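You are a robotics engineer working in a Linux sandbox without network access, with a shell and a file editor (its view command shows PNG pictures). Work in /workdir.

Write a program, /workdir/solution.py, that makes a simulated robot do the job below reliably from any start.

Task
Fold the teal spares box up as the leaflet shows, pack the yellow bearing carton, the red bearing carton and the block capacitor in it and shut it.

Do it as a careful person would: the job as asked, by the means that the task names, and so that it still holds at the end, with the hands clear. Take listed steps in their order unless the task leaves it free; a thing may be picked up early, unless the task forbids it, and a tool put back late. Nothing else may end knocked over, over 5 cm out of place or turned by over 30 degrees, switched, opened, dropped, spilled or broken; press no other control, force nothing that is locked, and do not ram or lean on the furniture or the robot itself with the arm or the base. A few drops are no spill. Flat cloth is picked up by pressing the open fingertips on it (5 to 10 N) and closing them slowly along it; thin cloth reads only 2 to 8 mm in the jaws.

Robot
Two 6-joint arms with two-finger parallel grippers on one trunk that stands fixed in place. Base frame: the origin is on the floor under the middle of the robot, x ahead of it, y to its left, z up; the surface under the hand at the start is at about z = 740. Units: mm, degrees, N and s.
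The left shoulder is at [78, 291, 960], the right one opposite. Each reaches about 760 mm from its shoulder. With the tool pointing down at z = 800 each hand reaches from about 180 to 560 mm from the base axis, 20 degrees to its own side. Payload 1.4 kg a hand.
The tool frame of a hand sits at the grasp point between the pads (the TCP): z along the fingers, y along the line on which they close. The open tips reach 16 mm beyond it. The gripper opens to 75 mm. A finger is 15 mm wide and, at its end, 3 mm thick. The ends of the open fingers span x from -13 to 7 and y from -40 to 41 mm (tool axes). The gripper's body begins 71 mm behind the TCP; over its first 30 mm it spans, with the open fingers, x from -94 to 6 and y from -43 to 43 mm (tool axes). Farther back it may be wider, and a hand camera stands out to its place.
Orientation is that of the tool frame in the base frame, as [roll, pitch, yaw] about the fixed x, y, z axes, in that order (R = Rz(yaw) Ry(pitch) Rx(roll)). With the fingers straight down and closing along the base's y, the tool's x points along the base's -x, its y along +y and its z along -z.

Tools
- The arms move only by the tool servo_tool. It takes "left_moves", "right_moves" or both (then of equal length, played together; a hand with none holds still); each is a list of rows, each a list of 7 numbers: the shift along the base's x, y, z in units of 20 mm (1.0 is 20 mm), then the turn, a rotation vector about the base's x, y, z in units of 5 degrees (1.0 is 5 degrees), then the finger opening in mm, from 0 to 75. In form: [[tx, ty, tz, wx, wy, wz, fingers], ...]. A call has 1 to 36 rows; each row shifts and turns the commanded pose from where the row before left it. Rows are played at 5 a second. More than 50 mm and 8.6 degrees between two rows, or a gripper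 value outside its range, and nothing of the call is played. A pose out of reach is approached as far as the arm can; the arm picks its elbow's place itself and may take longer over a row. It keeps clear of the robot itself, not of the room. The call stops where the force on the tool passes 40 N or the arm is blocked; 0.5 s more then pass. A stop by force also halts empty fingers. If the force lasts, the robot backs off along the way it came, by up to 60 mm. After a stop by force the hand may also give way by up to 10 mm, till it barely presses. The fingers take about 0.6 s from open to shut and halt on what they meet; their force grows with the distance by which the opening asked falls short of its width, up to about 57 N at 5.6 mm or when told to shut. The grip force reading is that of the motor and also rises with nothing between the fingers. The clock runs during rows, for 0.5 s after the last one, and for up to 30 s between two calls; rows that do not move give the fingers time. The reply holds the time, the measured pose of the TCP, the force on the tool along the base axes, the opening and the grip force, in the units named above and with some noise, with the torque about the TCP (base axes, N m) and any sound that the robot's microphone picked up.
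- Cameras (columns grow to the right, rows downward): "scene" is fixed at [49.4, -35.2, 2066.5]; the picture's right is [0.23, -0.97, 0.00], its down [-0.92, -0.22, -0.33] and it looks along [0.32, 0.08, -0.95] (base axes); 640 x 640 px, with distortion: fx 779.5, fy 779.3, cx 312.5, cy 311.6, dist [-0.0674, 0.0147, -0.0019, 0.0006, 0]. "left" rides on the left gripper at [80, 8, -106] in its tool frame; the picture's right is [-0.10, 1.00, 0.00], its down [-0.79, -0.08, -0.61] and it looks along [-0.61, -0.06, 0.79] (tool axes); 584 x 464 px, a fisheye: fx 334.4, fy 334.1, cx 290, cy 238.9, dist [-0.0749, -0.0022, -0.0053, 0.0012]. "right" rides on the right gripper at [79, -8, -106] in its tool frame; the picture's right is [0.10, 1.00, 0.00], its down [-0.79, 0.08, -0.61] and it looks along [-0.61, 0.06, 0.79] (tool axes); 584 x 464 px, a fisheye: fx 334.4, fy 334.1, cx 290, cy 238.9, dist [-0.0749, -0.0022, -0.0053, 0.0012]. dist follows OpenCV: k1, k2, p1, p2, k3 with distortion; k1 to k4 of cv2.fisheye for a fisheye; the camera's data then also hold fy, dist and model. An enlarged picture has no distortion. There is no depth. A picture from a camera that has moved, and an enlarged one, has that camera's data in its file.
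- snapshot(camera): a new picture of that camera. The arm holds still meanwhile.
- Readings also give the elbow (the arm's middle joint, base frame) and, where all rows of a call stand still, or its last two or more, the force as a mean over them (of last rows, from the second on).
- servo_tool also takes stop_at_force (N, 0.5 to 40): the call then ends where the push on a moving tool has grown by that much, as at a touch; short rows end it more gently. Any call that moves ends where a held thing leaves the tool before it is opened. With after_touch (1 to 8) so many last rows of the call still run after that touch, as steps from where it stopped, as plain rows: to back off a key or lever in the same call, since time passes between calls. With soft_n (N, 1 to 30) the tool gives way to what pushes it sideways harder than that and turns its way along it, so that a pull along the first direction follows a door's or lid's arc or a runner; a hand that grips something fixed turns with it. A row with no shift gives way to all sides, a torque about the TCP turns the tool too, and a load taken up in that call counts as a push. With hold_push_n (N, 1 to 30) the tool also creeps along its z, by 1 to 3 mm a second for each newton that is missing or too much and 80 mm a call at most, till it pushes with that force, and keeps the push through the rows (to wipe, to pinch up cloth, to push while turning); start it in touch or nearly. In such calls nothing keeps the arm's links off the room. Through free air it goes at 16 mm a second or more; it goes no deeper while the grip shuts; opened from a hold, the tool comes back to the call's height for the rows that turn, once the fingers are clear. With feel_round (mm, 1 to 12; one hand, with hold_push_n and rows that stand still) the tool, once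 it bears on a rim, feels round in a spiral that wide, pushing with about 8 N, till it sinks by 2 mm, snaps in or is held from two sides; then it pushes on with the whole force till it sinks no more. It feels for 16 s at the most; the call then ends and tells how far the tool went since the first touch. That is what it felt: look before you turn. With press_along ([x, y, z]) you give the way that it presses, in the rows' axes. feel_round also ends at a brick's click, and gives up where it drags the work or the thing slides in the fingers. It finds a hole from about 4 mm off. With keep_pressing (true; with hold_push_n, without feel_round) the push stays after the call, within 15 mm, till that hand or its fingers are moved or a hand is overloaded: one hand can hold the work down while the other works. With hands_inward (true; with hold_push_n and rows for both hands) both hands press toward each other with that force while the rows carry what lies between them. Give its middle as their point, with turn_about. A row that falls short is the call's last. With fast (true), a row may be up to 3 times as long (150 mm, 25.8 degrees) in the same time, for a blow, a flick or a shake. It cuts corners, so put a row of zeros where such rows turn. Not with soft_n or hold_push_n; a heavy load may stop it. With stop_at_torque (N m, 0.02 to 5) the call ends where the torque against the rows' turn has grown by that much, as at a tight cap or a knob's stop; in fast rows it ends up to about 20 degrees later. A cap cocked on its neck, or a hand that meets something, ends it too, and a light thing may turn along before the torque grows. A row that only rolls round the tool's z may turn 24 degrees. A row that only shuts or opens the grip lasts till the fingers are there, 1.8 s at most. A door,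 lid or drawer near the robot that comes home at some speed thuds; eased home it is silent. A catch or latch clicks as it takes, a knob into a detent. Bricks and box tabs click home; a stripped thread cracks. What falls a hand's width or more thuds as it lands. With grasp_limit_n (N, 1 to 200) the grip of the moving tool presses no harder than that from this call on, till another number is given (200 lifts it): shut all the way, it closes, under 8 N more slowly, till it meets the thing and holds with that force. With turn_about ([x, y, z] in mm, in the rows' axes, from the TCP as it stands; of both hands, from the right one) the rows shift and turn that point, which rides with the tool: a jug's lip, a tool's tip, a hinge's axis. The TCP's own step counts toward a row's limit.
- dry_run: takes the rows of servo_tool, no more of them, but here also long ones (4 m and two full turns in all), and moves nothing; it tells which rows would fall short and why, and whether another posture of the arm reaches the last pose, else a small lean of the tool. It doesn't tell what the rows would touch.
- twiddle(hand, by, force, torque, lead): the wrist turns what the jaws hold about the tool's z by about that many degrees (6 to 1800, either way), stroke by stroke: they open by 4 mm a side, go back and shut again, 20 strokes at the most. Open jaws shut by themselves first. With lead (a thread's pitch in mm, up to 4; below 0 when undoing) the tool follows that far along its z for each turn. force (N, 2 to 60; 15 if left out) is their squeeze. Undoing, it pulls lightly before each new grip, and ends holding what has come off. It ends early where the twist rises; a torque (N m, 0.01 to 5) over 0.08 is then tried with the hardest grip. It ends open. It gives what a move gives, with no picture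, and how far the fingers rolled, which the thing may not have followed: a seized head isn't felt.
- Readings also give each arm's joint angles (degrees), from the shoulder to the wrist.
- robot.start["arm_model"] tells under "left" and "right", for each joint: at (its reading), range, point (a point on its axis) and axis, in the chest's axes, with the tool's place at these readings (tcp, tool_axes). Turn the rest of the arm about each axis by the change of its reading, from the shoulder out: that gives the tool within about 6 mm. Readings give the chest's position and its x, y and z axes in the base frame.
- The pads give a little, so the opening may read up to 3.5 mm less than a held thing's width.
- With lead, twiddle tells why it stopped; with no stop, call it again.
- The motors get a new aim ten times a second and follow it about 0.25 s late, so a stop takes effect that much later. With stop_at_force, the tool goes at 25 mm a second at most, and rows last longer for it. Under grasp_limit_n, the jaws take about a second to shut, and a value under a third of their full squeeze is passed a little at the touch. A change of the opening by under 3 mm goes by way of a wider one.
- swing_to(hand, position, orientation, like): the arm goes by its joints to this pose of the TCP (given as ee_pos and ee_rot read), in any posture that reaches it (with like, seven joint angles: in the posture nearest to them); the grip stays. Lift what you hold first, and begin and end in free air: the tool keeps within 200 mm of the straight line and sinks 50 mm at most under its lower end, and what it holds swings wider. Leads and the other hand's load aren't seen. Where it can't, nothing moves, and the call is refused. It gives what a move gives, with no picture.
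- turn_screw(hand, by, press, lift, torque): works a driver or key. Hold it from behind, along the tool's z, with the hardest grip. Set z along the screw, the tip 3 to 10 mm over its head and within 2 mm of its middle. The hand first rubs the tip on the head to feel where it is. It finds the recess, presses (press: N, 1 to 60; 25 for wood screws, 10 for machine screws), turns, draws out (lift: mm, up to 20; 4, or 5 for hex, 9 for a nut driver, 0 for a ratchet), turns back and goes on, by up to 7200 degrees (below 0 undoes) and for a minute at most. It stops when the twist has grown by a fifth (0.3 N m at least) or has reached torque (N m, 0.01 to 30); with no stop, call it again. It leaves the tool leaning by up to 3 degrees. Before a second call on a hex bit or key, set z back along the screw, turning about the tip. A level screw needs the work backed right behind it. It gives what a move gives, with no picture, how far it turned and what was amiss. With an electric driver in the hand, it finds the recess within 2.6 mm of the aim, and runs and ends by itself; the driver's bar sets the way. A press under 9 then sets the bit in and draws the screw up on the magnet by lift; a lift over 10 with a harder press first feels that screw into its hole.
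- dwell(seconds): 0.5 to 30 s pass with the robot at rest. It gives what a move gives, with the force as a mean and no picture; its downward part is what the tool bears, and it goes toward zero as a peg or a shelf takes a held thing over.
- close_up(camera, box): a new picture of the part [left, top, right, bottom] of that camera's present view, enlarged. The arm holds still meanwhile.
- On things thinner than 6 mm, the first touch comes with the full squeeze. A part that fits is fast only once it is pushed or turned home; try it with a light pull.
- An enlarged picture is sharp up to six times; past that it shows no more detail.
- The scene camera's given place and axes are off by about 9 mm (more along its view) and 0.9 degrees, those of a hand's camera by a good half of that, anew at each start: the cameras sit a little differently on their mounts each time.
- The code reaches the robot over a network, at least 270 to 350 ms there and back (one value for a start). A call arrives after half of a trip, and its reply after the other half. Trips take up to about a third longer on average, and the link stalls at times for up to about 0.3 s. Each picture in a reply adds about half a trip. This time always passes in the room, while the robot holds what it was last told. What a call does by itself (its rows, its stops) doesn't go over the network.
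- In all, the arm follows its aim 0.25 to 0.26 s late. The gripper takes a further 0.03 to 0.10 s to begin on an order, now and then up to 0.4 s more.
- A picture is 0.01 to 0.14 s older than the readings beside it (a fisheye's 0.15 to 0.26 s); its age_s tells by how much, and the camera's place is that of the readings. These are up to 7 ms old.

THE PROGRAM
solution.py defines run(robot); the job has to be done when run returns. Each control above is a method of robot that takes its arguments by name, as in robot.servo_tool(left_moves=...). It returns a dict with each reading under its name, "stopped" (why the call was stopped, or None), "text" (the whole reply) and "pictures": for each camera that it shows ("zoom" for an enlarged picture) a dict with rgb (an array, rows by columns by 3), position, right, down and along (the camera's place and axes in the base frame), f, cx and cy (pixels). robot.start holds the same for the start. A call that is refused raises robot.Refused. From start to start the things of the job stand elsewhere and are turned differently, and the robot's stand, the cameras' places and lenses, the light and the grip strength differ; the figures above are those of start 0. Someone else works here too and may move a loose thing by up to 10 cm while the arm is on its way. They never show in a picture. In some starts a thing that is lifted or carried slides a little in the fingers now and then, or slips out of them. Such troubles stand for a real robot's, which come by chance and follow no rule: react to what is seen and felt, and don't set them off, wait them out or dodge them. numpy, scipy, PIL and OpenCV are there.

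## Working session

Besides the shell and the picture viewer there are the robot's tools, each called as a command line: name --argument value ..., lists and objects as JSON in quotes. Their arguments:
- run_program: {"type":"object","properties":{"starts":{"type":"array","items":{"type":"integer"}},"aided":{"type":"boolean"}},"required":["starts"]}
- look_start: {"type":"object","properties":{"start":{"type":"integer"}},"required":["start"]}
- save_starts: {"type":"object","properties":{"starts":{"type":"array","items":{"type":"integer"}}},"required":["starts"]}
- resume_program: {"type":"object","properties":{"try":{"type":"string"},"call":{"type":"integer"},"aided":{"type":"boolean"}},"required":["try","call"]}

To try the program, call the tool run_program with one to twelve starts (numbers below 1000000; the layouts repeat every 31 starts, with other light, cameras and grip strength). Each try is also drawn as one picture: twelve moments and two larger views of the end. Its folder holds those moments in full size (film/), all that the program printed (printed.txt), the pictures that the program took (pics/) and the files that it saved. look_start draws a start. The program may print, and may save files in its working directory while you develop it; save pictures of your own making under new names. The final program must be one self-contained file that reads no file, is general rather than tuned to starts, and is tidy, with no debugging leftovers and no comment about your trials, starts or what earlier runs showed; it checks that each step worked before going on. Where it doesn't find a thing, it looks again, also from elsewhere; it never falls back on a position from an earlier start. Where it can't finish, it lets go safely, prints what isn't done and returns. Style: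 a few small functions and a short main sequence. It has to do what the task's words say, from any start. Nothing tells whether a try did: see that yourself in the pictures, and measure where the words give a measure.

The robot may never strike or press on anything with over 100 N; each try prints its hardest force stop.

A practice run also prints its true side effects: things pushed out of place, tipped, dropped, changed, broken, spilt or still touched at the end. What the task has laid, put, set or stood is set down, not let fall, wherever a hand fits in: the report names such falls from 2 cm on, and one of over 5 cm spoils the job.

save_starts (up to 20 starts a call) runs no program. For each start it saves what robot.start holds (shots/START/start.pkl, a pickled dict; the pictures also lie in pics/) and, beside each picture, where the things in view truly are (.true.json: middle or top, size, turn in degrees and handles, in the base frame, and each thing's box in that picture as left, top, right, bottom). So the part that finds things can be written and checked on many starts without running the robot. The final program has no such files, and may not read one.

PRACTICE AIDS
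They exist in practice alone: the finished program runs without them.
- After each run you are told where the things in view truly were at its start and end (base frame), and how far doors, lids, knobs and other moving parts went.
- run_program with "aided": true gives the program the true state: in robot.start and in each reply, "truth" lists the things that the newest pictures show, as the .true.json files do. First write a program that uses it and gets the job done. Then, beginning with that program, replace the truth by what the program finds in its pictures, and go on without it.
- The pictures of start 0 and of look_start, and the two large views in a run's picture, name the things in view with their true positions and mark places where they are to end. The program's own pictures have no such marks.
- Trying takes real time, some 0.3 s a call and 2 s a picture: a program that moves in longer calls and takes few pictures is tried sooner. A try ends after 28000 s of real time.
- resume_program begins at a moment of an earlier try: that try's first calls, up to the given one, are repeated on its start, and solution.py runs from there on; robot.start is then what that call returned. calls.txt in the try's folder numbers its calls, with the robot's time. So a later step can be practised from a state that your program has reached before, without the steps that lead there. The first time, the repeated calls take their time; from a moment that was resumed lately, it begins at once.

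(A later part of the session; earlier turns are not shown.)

```bash
cd /workdir; wc -l src/*.py; cat src/d_fold.py
```

```text
  286 src/a_base.py
  347 src/b_box.py
  400 src/c_cell.py
  415 src/d_fold.py
  239 src/e_items.py
  138 src/f_main.py
 1825 total


# ---------------------------------------------------------------- folding

def crease_moment(angle):
    """N mm for each mm of a crease's length, while it is bent for the first time."""
    return np.interp(angle, [0, 10, 28, 60, 90, 180], [0, 1.1, 2.05, 1.65, 1.3, 1.15])


def along_and_normal(angle):
    return heading(angle)[:2], heading(angle + 90)[:2]


class Section:
    """A hand that works across one crease, in the upright plane through a point of it."""

    def __init__(self, cell, name, hand, camera, pitch=0):
        self.cell, self.name, self.hand, self.frame = cell, name, hand, cell.box.frame
        panel = PANELS[name]
        self.camera, self.pitch, self.out = panel.out + camera, pitch, panel.out
        self.hinge = np.array([*panel.hinge, 6.3 * abs(np.sin(np.radians(pitch)))])
        self.outer = np.sign(aim((0, 0, 0), self.camera)[:3, 1] @ heading(self.out))
        outline = np.array(panel.outline) - panel.hinge
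        self.length = 46.5 if name == "inner wall" else (outline @ heading(self.out)[:2]).max()
        self.span = np.ptp(outline @ heading(self.out + 90)[:2])

    def finger(self, side, spot, lean, width, force=(0, 0), opening=None):
        """The way point with the outer (1) or inner (-1) finger's end at a spot (outward, up), leaning outward."""
        plane = np.stack([heading(self.out), UP], 1)
        pose = aim(self.hinge + plane @ spot, self.camera, self.pitch, lean, self.out)
        return way_in(self.frame, pose, width if opening is None else opening, plane @ force, side * self.outer * width / 2)

    def poker(self, spot, force=(0, 0)):
        """The way point with the shut fingers' end at a spot."""
        return self.finger(0, spot, 4, 0, force)

    def pushing(self, angle, share=1.0):
        """The way point that bends the panel at an angle: on its edge up to upright, then on its back."""
        along, normal = along_and_normal(angle)
        on_back = np.interp(angle, [75, 100], [0, 1])
        radius = self.length - 11 * on_back
        spot = CARD / 2 * ([0, 1] - normal) + radius * along + (1 - on_back) * np.array([3.5, -5]) - 2.5 * on_back * normal
        dip = np.interp(angle, [8, 20, 30, 60, 100, 180], [-18, -12, -4, 10, 14, 85])
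        force = crease_moment(max(angle, 22)) * self.span / radius / np.sin(np.radians(max(angle, 22) - dip))
        return self.poker(spot, -share * force * heading(dip)[:2])

    def move(self, ways, **how):
        self.cell.move({self.hand: ways}, **how)

    def look(self):
        self.frame = self.cell.sight(self.hand)


def nip(cell, *job, lean=18):
    """Press the blank down with one finger and lift a panel's edge with the other, till it stays a little raised."""
    work = Section(cell, *job)
    width = min(work.length + 27, OPEN)
    level = np.degrees(CARD / width)
    cell.send(work.hand, work.finger(-1, (-22, 62), level, width))
    work.look()
    landing = work.finger(-1, (-22, CARD), level, width)._replace(push=np.r_[-18 * UP, 0, 0, 0])
    press_down(cell, {work.hand: landing})
    felt = cell.arms[work.hand].pose @ np.linalg.inv(landing.pose)
    cell.robot.say("   felt", (cell.arms[work.hand].pose - landing.pose)[:3, 3], np.linalg.inv(cell.box.frame)[:3, :3] @ turn_between(landing.pose, cell.arms[work.hand].pose))  #dbg

    def pinching(angle, force, opening, both=0.0):
        way = work.finger(-1, (-22, CARD), angle, work.length + 21.5 + angle / 9, force, opening)
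        return Way(felt @ way.pose @ turn([0, min(angle + 18, 0) * 0.6, 0]), opening, way.push - np.r_[both * UP, 0, 0, 0])

    work.move([landing._replace(pose=felt @ landing.pose, push=pinching(level, (0, -13), 0, 5).push)])
    work.move([pinching(level, (-1, -13), 0, 5)], wait=4, grip=7)
    work.move([pinching(level, (-3, -20), 0, 4)] * 5 + [pinching(angle, (-6, -25), 0) for angle in np.arange(-4, -lean - 1, -7)], grip=15)
    work.move([pinching(-lean, (0, -force), OPEN) for force in (15, 5, 1)]
              + [work.finger(-1, (-22, 55), -8, work.length + 20, opening=OPEN)], step=13)
    cell.box.expect_angle(work.name, 11, 3)


def take_hold(cell, hand, start, hold, force):
    """Bring one hand to the start of its work, and hold the blank down with the other."""
    other, (spot, *posture) = other_hand(hand), hold
    pose = aim((*spot, CARD), *posture)
    cell.travel(**{hand: start, other: raised(way_in(cell.box.frame, pose, 0), 62)})
    press_down(cell, {other: way_in(cell.sight(other), pose, 0, (0, 0, -force))})
    cell.holder = other


def push_over(cell, job, hold, goal, seconds, force, rest):
    """Push a raised edge toward its crease till the panel stands, then bend it on to a goal and keep it there a while."""
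    work = Section(cell, *job)
    take_hold(cell, work.hand, work.poker((work.length + 11, 62)), hold, 20)
    work.look()
    start, free = cell.box.angle(work.name), min(goal - 35, 100)
    ways = [work.pushing(angle) for angle in np.r_[20:70, 70:goal + 1:1.5] if angle > min(start, 90) - 10]
    if start < 30:
        press_down(cell, {work.hand: work.poker((work.length + 11, 0), (0, -2))})
< truncated lines 155-189 >
...(25), astride(0)]}, step=9, wait=1)
    cell.move({hand: [clamping(start, 0)]}, wait=3, grip=30)
    cell.move({hand: [clamping(angle, 0, 1.5) for angle in np.linspace(start, 156, 24)]}, wait=30, grip=30)
    cell.move({hand: [clamping(angle, 0) for angle in np.linspace(156, 88, 10)]}, grip=30)
    cell.move({hand: [clamping(88, 30), clamping(88, 30), clamping(88, 30, 45)]}, step=14)
    cell.box.expect_angle(name, 87)
    let_go(cell, [cell.holder], 62)


def drag(cell, goal):
    """Clamp a standing side from above and take the box by it to a place."""
    def carrying(work):
        held = np.linalg.inv(work.frame) @ work.finger(0, (0, 26), 0, 0).pose
        return [on_table(place) @ held for place in slide_path(cell.box.place, goal)]

    work = max((Section(cell, f"{side} side", hand, camera, pitch) for side in HANDS if cell.box.angle(f"{side} side") > 60
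                for hand in HANDS for camera in (90, -90) for pitch in (-20, 0, 20)),
               key=lambda work: min(comfort(work.hand, carrying(work)).min(), 45) - abs(work.pitch) / 4)
    cell.robot.say("drag", work.name, work.hand, work.camera - work.out, work.pitch, comfort(work.hand, carrying(work)).min())  #dbg
    cell.send(work.hand, work.finger(0, (0, 75), 0, 50))
    work.look()
    work.move([work.finger(0, (0, 60), 0, 50), work.finger(0, (0, 26), 0, 50)], step=12)
    work.move([work.finger(0, (0, 26), 0, 0)], wait=4, grip=45)
    work.move([Way(pose, 0) for pose in carrying(work)], step=14, wait=1, grip=45)
    cell.box.expect_place(goal)
    work.frame = cell.box.frame
    work.move([work.finger(0, (0, height), 0, 40) for height in (26, 26, 26, 75)], step=14)


def lifting(work, side, length, angle, lean, width, under):
    """The way point at which a leaning finger carries the end of a row of panels up about the first crease."""
    along, normal = along_and_normal(angle)
    spot = length * along + CARD / 2 * ([0, 1] - normal) - under * heading(90 - lean)[:2] + [3.5 * (side < 1), 0]
    force = crease_moment(0.75 * max(angle, 8)) * work.span / length
    return work.finger(side, spot, lean, width, force * normal - np.interp(angle, [0, 20, 50], [4, 3.5, 0]) * along)


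def get_under(work, side, length, lean, width):
    press_down(work.cell, {work.hand: work.finger(side, (length + 10, 0.5), lean, width, (0, -2.5))})
    work.move([work.finger(side, (length + 3.5 * (side < 1) - 1, 1), lean, width, force) for force in ((-1, -2), (-3.5, -1))], step=3)


def rolling(work, angle):
    """The way point at which the inner finger rolls the inner wall over the top of the front wall."""
    along, normal = along_and_normal(90 + angle)
    spot = (-3.4, 49.5) + np.interp(angle, [50, 100], [24, 33]) * along - 4.8 * normal
    force = np.interp(angle, [0, 20, 45, 100, 150], [3, 6, 9.5, 6.5, 6]) * (normal - 0.2 * along)
    return work.finger(-1, spot, np.interp(angle, [90, 150], [20, -4]), np.interp(angle, [90, 150], [45, 34]), force)


def raise_strip(work):
    """Push the straight strip up with the inner finger."""
    box = work.cell.box
    edge = carry(np.linalg.inv(box.frame) @ panel_poses(box.shape)[NAMES.index("inner wall")], (-173, 0, 0)) - work.hinge
    length, start = np.clip(np.linalg.norm(edge) + 2, 75, 100), np.degrees(np.arctan2(edge[2], -edge[0]))
    ways = [lifting(work, -1, length, angle, np.interp(angle, [40, 80], [24, 20]), np.interp(angle, [45, 85], [0, 45]),
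                    np.interp(angle, [4, 60, 90], [6, 14, 25])) for angle in range(4, 91) if angle > min(start, 80) - 14]
    if start < 18:
        get_under(work, -1, length + 1.5, 24, 0)
    else:
        work.move([work.finger(-1, (115, 40), 24, 0), raised(ways[0], 0)], step=10)
    sweep(work.cell, work.hand, ways, 12)


def raise_hook(work):
    """Push a strip that has curled and sprung back up again with the outer finger."""
    start = np.clip(work.cell.box.angle("front wall") - 10, 14, 60)
    ways = [lifting(work, 1, 50, angle, 20, OPEN, 12) for angle in np.arange(start, 83, 0.7)]
    work.move([work.finger(1, (66, 62), 20, OPEN), raised(ways[0], 0)], step=10)
    sweep(work.cell, work.hand, ways, 22)
    work.move([rolling(work, 95)], wait=2)


def lock_wall(work):
    """Squeeze and rock the rolled wall till its tabs click into their slots, and press its top down."""
    arm = work.cell.arms[work.hand]
    work.move([work.finger(-1, (-19, 20), -14, 30, (3, -5))], wait=1)
    work.move([work.finger(0, (-1, 22), -14, 0, (0, -4))], wait=6, grip=35)
    work.move([work.finger(0, (1, 22), -22, 0, (0, -9))], wait=3, grip=20)
    work.move([work.finger(0, (-1, 22), -12, 0, (0, -6))], wait=1, grip=12)
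    here = work.finger(0, (-1, min(arm.pose[2, 3] - TABLE, 22)), -12, 0)
    work.move([here], grip=12)
    work.move([here._replace(width=36)] * 3 + [work.finger(0, (-3, 64), -6, 36)] * 2, step=16)
    top = work.finger(0, (-4.5, 51), 0, 0, (0, -5))
    press_down(work.cell, {work.hand: top})
    if (top.pose - arm.pose)[2, 3] < 6:
        work.move([top._replace(push=3 * top.push)], wait=3)
    work.move([raised(top, 0), raised(top, 30)], step=14)


def fold_front(cell, job, hold):
    """Roll the front wall over the ears and lock it, going on from whatever shape it is in."""
    work = Section(cell, *job)
    take_hold(cell, work.hand, work.finger(-1, (111, 62), 24, 0), hold, 22)
    work.look()
    curled = cell.box.angle("wall top") + cell.box.angle("inner wall") > 85
    if curled and cell.box.angle("front wall") > 78:
        work.move([work.finger(0, (-10, height), -14, 50) for height in (75, 75, 24)], step=12)
    else:
        (raise_hook if curled else raise_strip)(work)
        sweep(cell, work.hand, [rolling(work, angle) for angle in range(95 * curled, 151)], 18)
    for name, angle in zip(STRIP, (89, 85, 94)):
        cell.box.expect_angle(name, angle, 2)
    for side in HANDS:
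        cell.box.expect_angle(f"{side} side", 89, 2)
        cell.box.expect_angle(f"{side} front ear", 90, 1)
    lock_wall(work)
    let_go(cell, [cell.holder], 62)


AJAR = 64  # the lid's angle at which the flap's end is still clear above the front wall
SPAN = 70  # how far the jaws are open while they straddle the lid's end


def on_lid(wall, lid, far, under=0.0):
    """A spot so far along the lid and so far under its middle plane, with the back wall and the lid at these angles."""
    along, normal = along_and_normal(wall + lid)
    return (0, CARD / 2) + 48.2 * heading(wall)[:2] + far * along + under * normal


def raise_lid(work):
    """Clamp the flap and swing the lid and the back wall up by it, till they stay raised."""
    flap = np.clip(work.cell.box.angle("flap"), 45, 62)

    def clamping(angle, width, rise=0.0, pull=0.0):
        along, normal = along_and_normal(angle)
        lean = 82 - flap - angle
        spot = on_lid(angle, 0, 133) + 17 * heading(angle + flap)[:2] + rise * heading(90 - lean)[:2]
        return work.finger(0, spot, lean, width, pull * (normal + 0.7 * along))

    work.move([clamping(0, 40, 45), clamping(0, 40)], step=10)
    work.move([clamping(0, 0)], wait=3, grip=40)
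    work.move([clamping(angle, 0, 0, 1.5) for angle in range(3, 40, 3)], step=10, wait=15, grip=40)
    work.move([clamping(angle, 0) for angle in np.linspace(39, 15, 8)], step=12, grip=40)
    work.move([clamping(15, 44), clamping(15, 44), clamping(15, 44, 45)], step=12)
    work.move([work.finger(1, spot, 30, 70) for spot in ((240, 95), (192, 15))], step=14)


def lower_lid(work, clamp):
    """With the front wall clamped, fold the back wall up and the lid over, till the wings are inside.

    The finger slides toward the hinge as it pushes, which keeps the free box down on the table.
    """
    cell, start = work.cell, work.cell.box.angle("back wall") + 0.7 * work.cell.box.angle("lid")

    def closing(lid, far=None, width=70):
        along, normal = along_and_normal(90 + lid)
        far = far or 118 - 0.45 * lid
        return work.finger(1, on_lid(90, lid, far, -3), 30, width, (180 - start) / far * (normal - 0.4 * along))

    cell.travel(**{work.hand: work.finger(0, (210, 70), 24, 40), clamp.hand: clamp.finger(0, (-3.4, 75), 0, 40)})
    cell.cruise[work.hand] = TABLE + 215
    clamp.look()
    clamp.move([clamp.finger(0, (-3.4, height), 0, 40) for height in (66, 24)], step=10)
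    clamp.move([clamp.finger(0, (-3.4, 24), 0, 0, (0, -4))], wait=3)
    cell.holder = clamp.hand
    work.look()
    ways = [lifting(work, 1, 181, angle, 30, 70, 20) for angle in range(9, 91) if angle > min(start, 80) - 12]
    if start < 20:
        raise_lid(work)
    else:
        work.move([work.finger(1, (215, 70), 30, 70), raised(ways[0], 0)], step=14)
    cell.box.expect_angle("back wall", 47)
    cell.box.expect_angle("lid", 38)
    sweep(cell, work.hand, ways, 10)
    work.move([closing(lid) for lid in (0, 7, 14, 21, 28, 34, 34, 26, 18)], step=10)
    cell.holder = None
    clamp.move([clamp.finger(0, (-3.4, 24), 0, 28)] * 3 + [clamp.finger(0, (2, 66), 10, 28)] * 2 + [clamp.finger(0, (110, 70), 10, 28)], step=14)
    cell.box.guesses = likely_angles("lid")
    work.move([closing(lid) for lid in np.linspace(18, 60, 10)], step=7, wait=5)
    cell.box.expect_angle("back wall", 87, 2)
    cell.box.expect_angle("lid", AJAR, 4)
    work.move([closing(60 - 5 * share, 91 - 28 * share, 70 - 70 * share) for share in np.linspace(0, 1, 13)], wait=1)


def plant(work, lean):
    """Plant the shut fingers on the table at the foot of a wall, as a stop for the box."""
    work.cell.travel(**{work.hand: work.finger(0, (28, 70), lean, 0)})
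    work.look()
    press_down(work.cell, {work.hand: work.finger(0, (5, 0), lean, 0, (0, -18))})
    work.cell.holder = work.hand


def lower_sprung_lid(work, stop):
    """Push a lid that has sprung open just above its crease till the back wall stands, then hold it ajar."""
    cell, start, rest = work.cell, work.cell.box.angle("back wall"), work.cell.box.angle("lid")

    def pushing(wall, force):
        lid = np.interp(wall, [start, 88], [rest, AJAR - 2])
        return work.finger(0, on_lid(wall, lid, 20, -4), np.interp(wall, [60, 88], [38, 30]), 0, -force * heading(22)[:2])

    cell.travel(**{work.hand: shifted(pushing(start, 0), work.frame[:3, 0] * 25)})
    plant(stop, 40)
    work.look()
    work.move([shifted(pushing(start, 0), work.frame[:3, 0] * 8)])
    sweep(cell, work.hand, [pushing(wall, 1 + (wall - start) / 12) for wall in np.arange(start - 6, 91)], 14)
    work.move([work.finger(0, on_lid(90, AJAR - 4, far, -4), 30, 0, force) for far, force in
               ((20, (-4, -2)), (40, (-3, -2.5)), (60, (-2, -2.5)), (58, (-1, -2.5)))], step=4, wait=1)
    cell.box.expect_angle("back wall", 87, 2)
    cell.box.expect_angle("lid", AJAR, 4)
    let_go(cell, [stop.hand], 10)
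    stop.move([stop.finger(0, (110, 70), 25, 0)], step=14)


def steer(work, way, bias):
    """Take a hand to a way point under load, adding what it falls short by to a bias; False if it is held up."""
    across = work.frame[:3, 1]
    for _ in range(4):
        work.move([way._replace(pose=shift(bias) @ way.pose)], step=4)
        miss = (way.pose - work.cell.arms[work.hand].pose)[:3, 3]
        miss -= across * (across @ miss)
        work.cell.robot.say("   steer", miss @ work.frame[:3, :3], bias @ work.frame[:3, :3], *felt_angles(work))  #dbg
        if np.abs(miss).max() < 1.2 or np.abs(bias + miss).max() > 20:
            break
        bias += np.clip(0.8 * miss, -4, 4)
    return np.abs(miss).max() < 6


def straddling(work, lid, flap, radius, moment=0.0, press=1.0):
    """The way point with one finger pressing on the lid and the other bending the flap, so far from its crease."""
    along, normal = along_and_normal(87 + lid + flap)
    spot = on_lid(87, lid, 133) + radius * along - CARD / 2 * normal
    lean = 93 - lid - np.degrees(np.arcsin((radius * heading(flap)[1] + CARD / 2) / SPAN))
    way = work.finger(-1, spot, lean, SPAN, moment / radius * normal)
    return way._replace(push=way.push + work.finger(1, spot, lean, SPAN, press * heading(177 + lid)[:2]).push)


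def felt_angles(work):
    """The angles of the lid and the flap, from where the straddling fingers have got to."""
    tips = carry(np.linalg.inv(work.frame) @ work.cell.arms[work.hand].pose, np.outer((1, -1), (0, work.outer * SPAN / 2, 0)))
    on_top, before = (tips - work.hinge)[:, ::2]
    out, up = on_top - on_lid(87, 80, 0, -CARD / 2)
    lid = 93 - np.degrees(np.arctan2(up, -out))
    beyond, under = np.array(along_and_normal(87 + lid)) @ (before - on_lid(87, lid, 133 + CARD / 2))
    return lid, np.degrees(np.arctan2(under, beyond))


def guide_flap(work, rest, goal):
    """Bend the flap by its edge from its rest to a goal and lower the lid; True if it has gone in behind the front wall."""
    def bending(flap, lid=AJAR, radius=45, press=1.0):
        return straddling(work, lid, flap, radius, np.interp(flap, [rest, 102], [0, 125]), press)

    box, bias = work.cell.box, np.zeros(3)
    work.move([bending(flap, press=0.5) for flap in np.linspace(rest - 12, 84, 6)], step=4)
    if not steer(work, bending(90), bias):
        return False
    box.expect_angle("lid", AJAR, 5)
    box.expect_angle("flap", 84, 10)
    work.look()
    ways = [bending(goal - 4), bending(goal + 2), bending(goal, 68, 36, 4), bending(goal, 73, 30, 4), bending(goal, 78, 24, 4)]
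    if box.angle("back wall") + box.angle("lid") > 87 + AJAR + 6 or not all(steer(work, way, bias) for way in ways):
        return False
    work.move([straddling(work, 84, 92, 13, 40, 6)], step=3, wait=2)
    lid, flap = felt_angles(work)
    work.cell.robot.say("   felt", lid, flap)  #dbg
    return lid > 80.5 and flap > 68


def tuck_flap(back, front):
    """Take the lid over with the jaws astride its end, stop the box from behind and guide the flap into it."""
    cell = back.cell
    cell.travel(**{front.hand: shifted(straddling(front, AJAR, 45, 56), front.frame[:3, :3] @ (-20, 0, 38))})
    front.look()
    rest, ready = np.clip(cell.box.angle("flap"), 42, 75), straddling(front, AJAR, 45, 56)
    front.move([raised(ready, 20), ready], wait=1)
    let_go(cell, [back.hand], 20)
    plant(back, 20)
    for goal in (102, 105, 110):
        if guide_flap(front, rest, goal):
            return
        front.move([straddling(front, AJAR, flap, 42) for flap in (88, 65, 40)], step=4)
    raise Trouble("the flap would not go inside")


def press_lid(work):
    """Press the lid home with the finger that rests on it."""
    def pressing_at(lid, lean, force):
        return work.finger(1, on_lid(87, lid, 72, -CARD / 2), lean, SPAN, (0, -force))

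    work.move([pressing_at(86, 4, 3.5)], step=4)
    steer(work, pressing_at(92, 5, 2.5), np.zeros(3))
    work.move([work.cell.arms[work.hand].way], wait=10)
    for name, angle, spread in (("back wall", 87.5, 1), ("lid", 91, 8), ("flap", 86, 1)):
        work.cell.box.expect_angle(name, angle, spread)
    let_go(work.cell, [work.hand], 60)
    let_go(work.cell, [other_hand(work.hand)], 90)
```

```bash
cd /workdir; sed -n 88,128p src/d_fold.py; echo -------; cat src/f_main.py; cat dev_res.py; cat dev_full.py; ls runs 2>/dev/null | tail; ls
```

```text
    """Push a raised edge toward its crease till the panel stands, then bend it on to a goal and keep it there a while."""
    work = Section(cell, *job)
    take_hold(cell, work.hand, work.poker((work.length + 11, 62)), hold, 20)
    work.look()
    start, free = cell.box.angle(work.name), min(goal - 35, 100)
    ways = [work.pushing(angle) for angle in np.r_[20:70, 70:goal + 1:1.5] if angle > min(start, 90) - 10]
    if start < 30:
        press_down(cell, {work.hand: work.poker((work.length + 11, 0), (0, -2))})
        work.move([work.poker((work.length + 3, 0.5), (-push, -1.5)) for push in (0.5, 3, 6)]
                  + [work.pushing(angle) for angle in (8, 8, 12, 16, 20)], step=3)
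    else:
        work.move([work.poker((work.length + 11, 30)), raised(ways[0], 0)], step=10)
    sweep(cell, work.hand, ways, 11)
    work.move([work.pushing(goal, force / np.linalg.norm(work.pushing(goal).push[:3]))], wait=5 * seconds)
    work.move([work.pushing(angle, 0.3) for angle in np.linspace(goal, free, 6)] + [work.pushing(free, 0)]
              + [work.poker((22 + 100 - free, height)) for height in (40, 70)], step=11)
    cell.box.expect_angle(work.name, rest, 5)
    for name, panel in PANELS.items():
        if panel.parent == work.name:
            cell.box.expect_angle(name, -5, 5)
    let_go(cell, [cell.holder], 62)


def turn_ear(cell, name, hand, flip, hold):
    """Clamp an ear from above and turn it in, far past square."""
    panel = PANELS[name]
    sense, side = -np.sign(panel.hinge[0] * panel.hinge[1]), np.sign(panel.hinge[1])
    corner = np.array([panel.hinge[0], 76.5 * side, 0])
    start = np.clip(cell.box.angle(name), 30, 90)

    def clamping(angle, width, rise=0.0):
        toward = panel.out + sense * angle
        return way_in(cell.box.frame, aim(corner + 43 * heading(toward) + (30 + rise) * UP, toward + flip), width)

    def astride(rise):
        ear = carry(panel_poses(cell.box.shape)[NAMES.index(name)], corner + 43 * heading(panel.out) + (0, 38 * side, CARD / 2))
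        way = clamping(start, 54, rise)
        across = way.pose[:3, 1]
        return way._replace(pose=shift(across * (across @ (ear - way.pose[:3, 3]))) @ way.pose)

    take_hold(cell, hand, astride(45), hold, 10)
-------


# ---------------------------------------------------------------- the job

# Where the box has to lie for the arms to reach their work: x, y and the heading of the lid.
STATIONS = np.array([[390.0, -60, -45], [362, -28, -25], [360, 45, -82], [360, 85, -82]])
# How far a panel is bent, for how many seconds and with what force, the angle that it should keep and the least that will do.
Bend = namedtuple("Bend", "goal seconds force rest least")
SIDE, WING, FLAP = Bend(147, 16, 13, 87, 83), Bend(170, 0, 6, 96, 89), Bend(104, 0, 4.5, 60, 52)
# For each panel: the station, the hand, its camera's side and its pitches for nipping and for pushing, and the other
# hand's hold, which is a spot and a posture.
FLAPS = {
    "right side": (0, "right", -90, 0, -30, ((0, 10), -120, 0, 22, 180), SIDE),
    "left side": (1, "left", 90, 3, 0, ((0, -30), 0, 0, 14, -120), SIDE),
    "left wing": (3, "right", 90, 0, -30, ((200, -30), 150, 0, 24, 195), WING),
    "right wing": (3, "right", -90, -5, -30, ((200, 10), -100, 0, 28, 180), WING),
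    "flap": (3, "right", -90, 5, 0, ((140, 0), 120, 0, 22, 180), FLAP)}
# For each ear: the hand, its camera's side and the other hand's hold.
EARS = {
    "left back ear": ("right", 0, ((-150, 0), -120, 0, 0, 0)),
    "right back ear": ("right", 180, ((-150, 0), -90, 0, 12, 180)),
    "left front ear": ("left", 0, ((160, 0), -150, 0, 0, 0)),
    "right front ear": ("left", 180, ((220, 0), -150, 0, 0, 0))}


def bring(cell, station):
    """Have the box lie at a station; while its front is still flat, nothing may lie in its way."""
    def there():
        miss = cell.box.place - STATIONS[station]
        return np.linalg.norm(miss[:2]) < 20 and abs(wrap(miss[2])) < 6

    def seen_there():
        survey(cell, min(HANDS, key=lambda hand: np.linalg.norm((cell.arms[hand].pose - cell.box.frame)[:3, 3])))
        return there()

    if cell.clicks < 2:
        clear_way(cell, STATIONS[station:3])
    if not there():
        move = drag if max(cell.box.angle(f"{side} side") for side in HANDS) > 60 else slide
        persist(cell, lambda: move(cell, STATIONS[station]), seen_there, tries=12)


def seen_angle(cell, hand, name):
    survey(cell, hand)
    return cell.box.angle(name)


def find(cell, _):
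    find_box(cell)
    find_items(cell)


def fold_flap(cell, name):
    station, hand, camera, nip_pitch, pitch, hold, bend = FLAPS[name]

    def loosen():
        bring(cell, station)
        nip(cell, name, hand, camera, nip_pitch)

    def fold():
        if cell.box.angle(name) < 20:
            persist(cell, loosen, lambda: seen_angle(cell, hand, name) > 6.5, tries=6)
        bring(cell, station)
        push_over(cell, (name, hand, camera, pitch), hold, *bend[:4])

    persist(cell, fold, lambda: seen_angle(cell, hand, name) > bend.least)


def fold_ear(cell, name):
    def fold():
        bring(cell, 2)
        turn_ear(cell, name, *EARS[name])

    persist(cell, fold, lambda: seen_angle(cell, EARS[name][0], name) > 78)


def fold_wall(cell, name):
    def fold():
        bring(cell, 2)
        if sum(map(cell.box.angle, STRIP)) < 12:
            nip(cell, "inner wall", "left", 90, 0, lean=32)
        fold_front(cell, (name, "left", 90, -15), ((40, 0), -120, 0, 22, -60))

    def locked():
        if cell.clicks >= 2:
            cell.box.guesses.clear()
        survey(cell, "left")
        return cell.clicks >= 2

    persist(cell, fold, locked)


def pack(cell, name):
    persist(cell, lambda: put_in(cell, name), lambda: packed(cell, name), tries=5)


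def shut(cell, _):
    def close():
        wall, lid = cell.box.angle("back wall"), cell.box.angle("lid")
        if wall < 20:
            bring(cell, 3)
        back, clamp = Section(cell, "back wall", "right", -90, 20), Section(cell, "front wall", "left", 90, -24)
        if lid < 30:
            lower_lid(back, clamp)
        elif wall + lid < 145:
            lower_sprung_lid(back, clamp)
        front = Section(cell, "back wall", "left", -90, -10)
        tuck_flap(back, front)
        press_lid(front)

    def stays_shut():
        cell.send("left", Section(cell, "front wall", "left", 0, 30).finger(0, (90, 30), 0, OPEN))
        cell.robot.dwell(seconds=8)
        survey(cell, "left")
        return cell.box.angle("back wall") + cell.box.angle("lid") > 175 and cell.box.angle("flap") > 72

    cell.box.guesses = likely_angles("back wall")
    persist(cell, close, stays_shut)


STEPS = [("find", find, "box"), ("fold", fold_flap, "right side"), ("fold", fold_flap, "left side"),
         *[("fold", fold_ear, name) for name in EARS], ("fold", fold_wall, "front wall"),
         *[("fold", fold_flap, name) for name in ("left wing", "right wing", "flap")],
         *[("pack", pack, name) for name in ITEMS], ("shut", shut, "lid")]


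def run(robot):
    cell = Cell(robot)
    for number, (_, step, name) in enumerate(STEPS):
        cell.box.guesses += likely_angles(name)
        try:
            step(cell, name)
        except Trouble as trouble:
            print(f"Stopped, as {trouble}. Not done:", ", ".join(f"{verb} the {name}" for verb, _, name in STEPS[number:]))
            break
    with recovering(cell):
        withdraw(cell)
        cell.travel(**HOMES)
import sys; sys.path.insert(0,'/workdir')
from spy import *
def run(robot):
    s,c=begin(robot,f'/workdir/runs/042_start{start_no()}/ck_block_capacitor.pkl')
    for n,a in zip(STRIP,(89,85,94)): c.box.expect_angle(n,a,2)
    real=core.tuck_flap; k=[0]
    def failing(back,front):
        k[0]+=1
        if k[0]==1:
            back.move([back.finger(0,on_lid(90,72,70,-3),30,0,(-1,-3))],wait=10)
            raise Trouble('induced')
        real(back,front)
    core.tuck_flap=failing
    job(s,after='block_capacitor')
import sys; sys.path.insert(0,'/workdir')
from spy import *
def run(robot):
    s,c=begin(robot); s.variant=start_no()%2; job(s)
042_start145
042_start146
042_start147
043_start147
044_start147
045_start147
046_start147
047_start147
048_start147
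049_start147
__pycache__
build.py
core.py
dev.py
dev_full.py
dev_res.py
ed.py
kin.py
lk.py
mont.py
ovl.py
pics
pin.py
runs
sh.py
shots
solution.py
spy.py
src
start0
sum.py
tk.sh
tmp
vis.py
```

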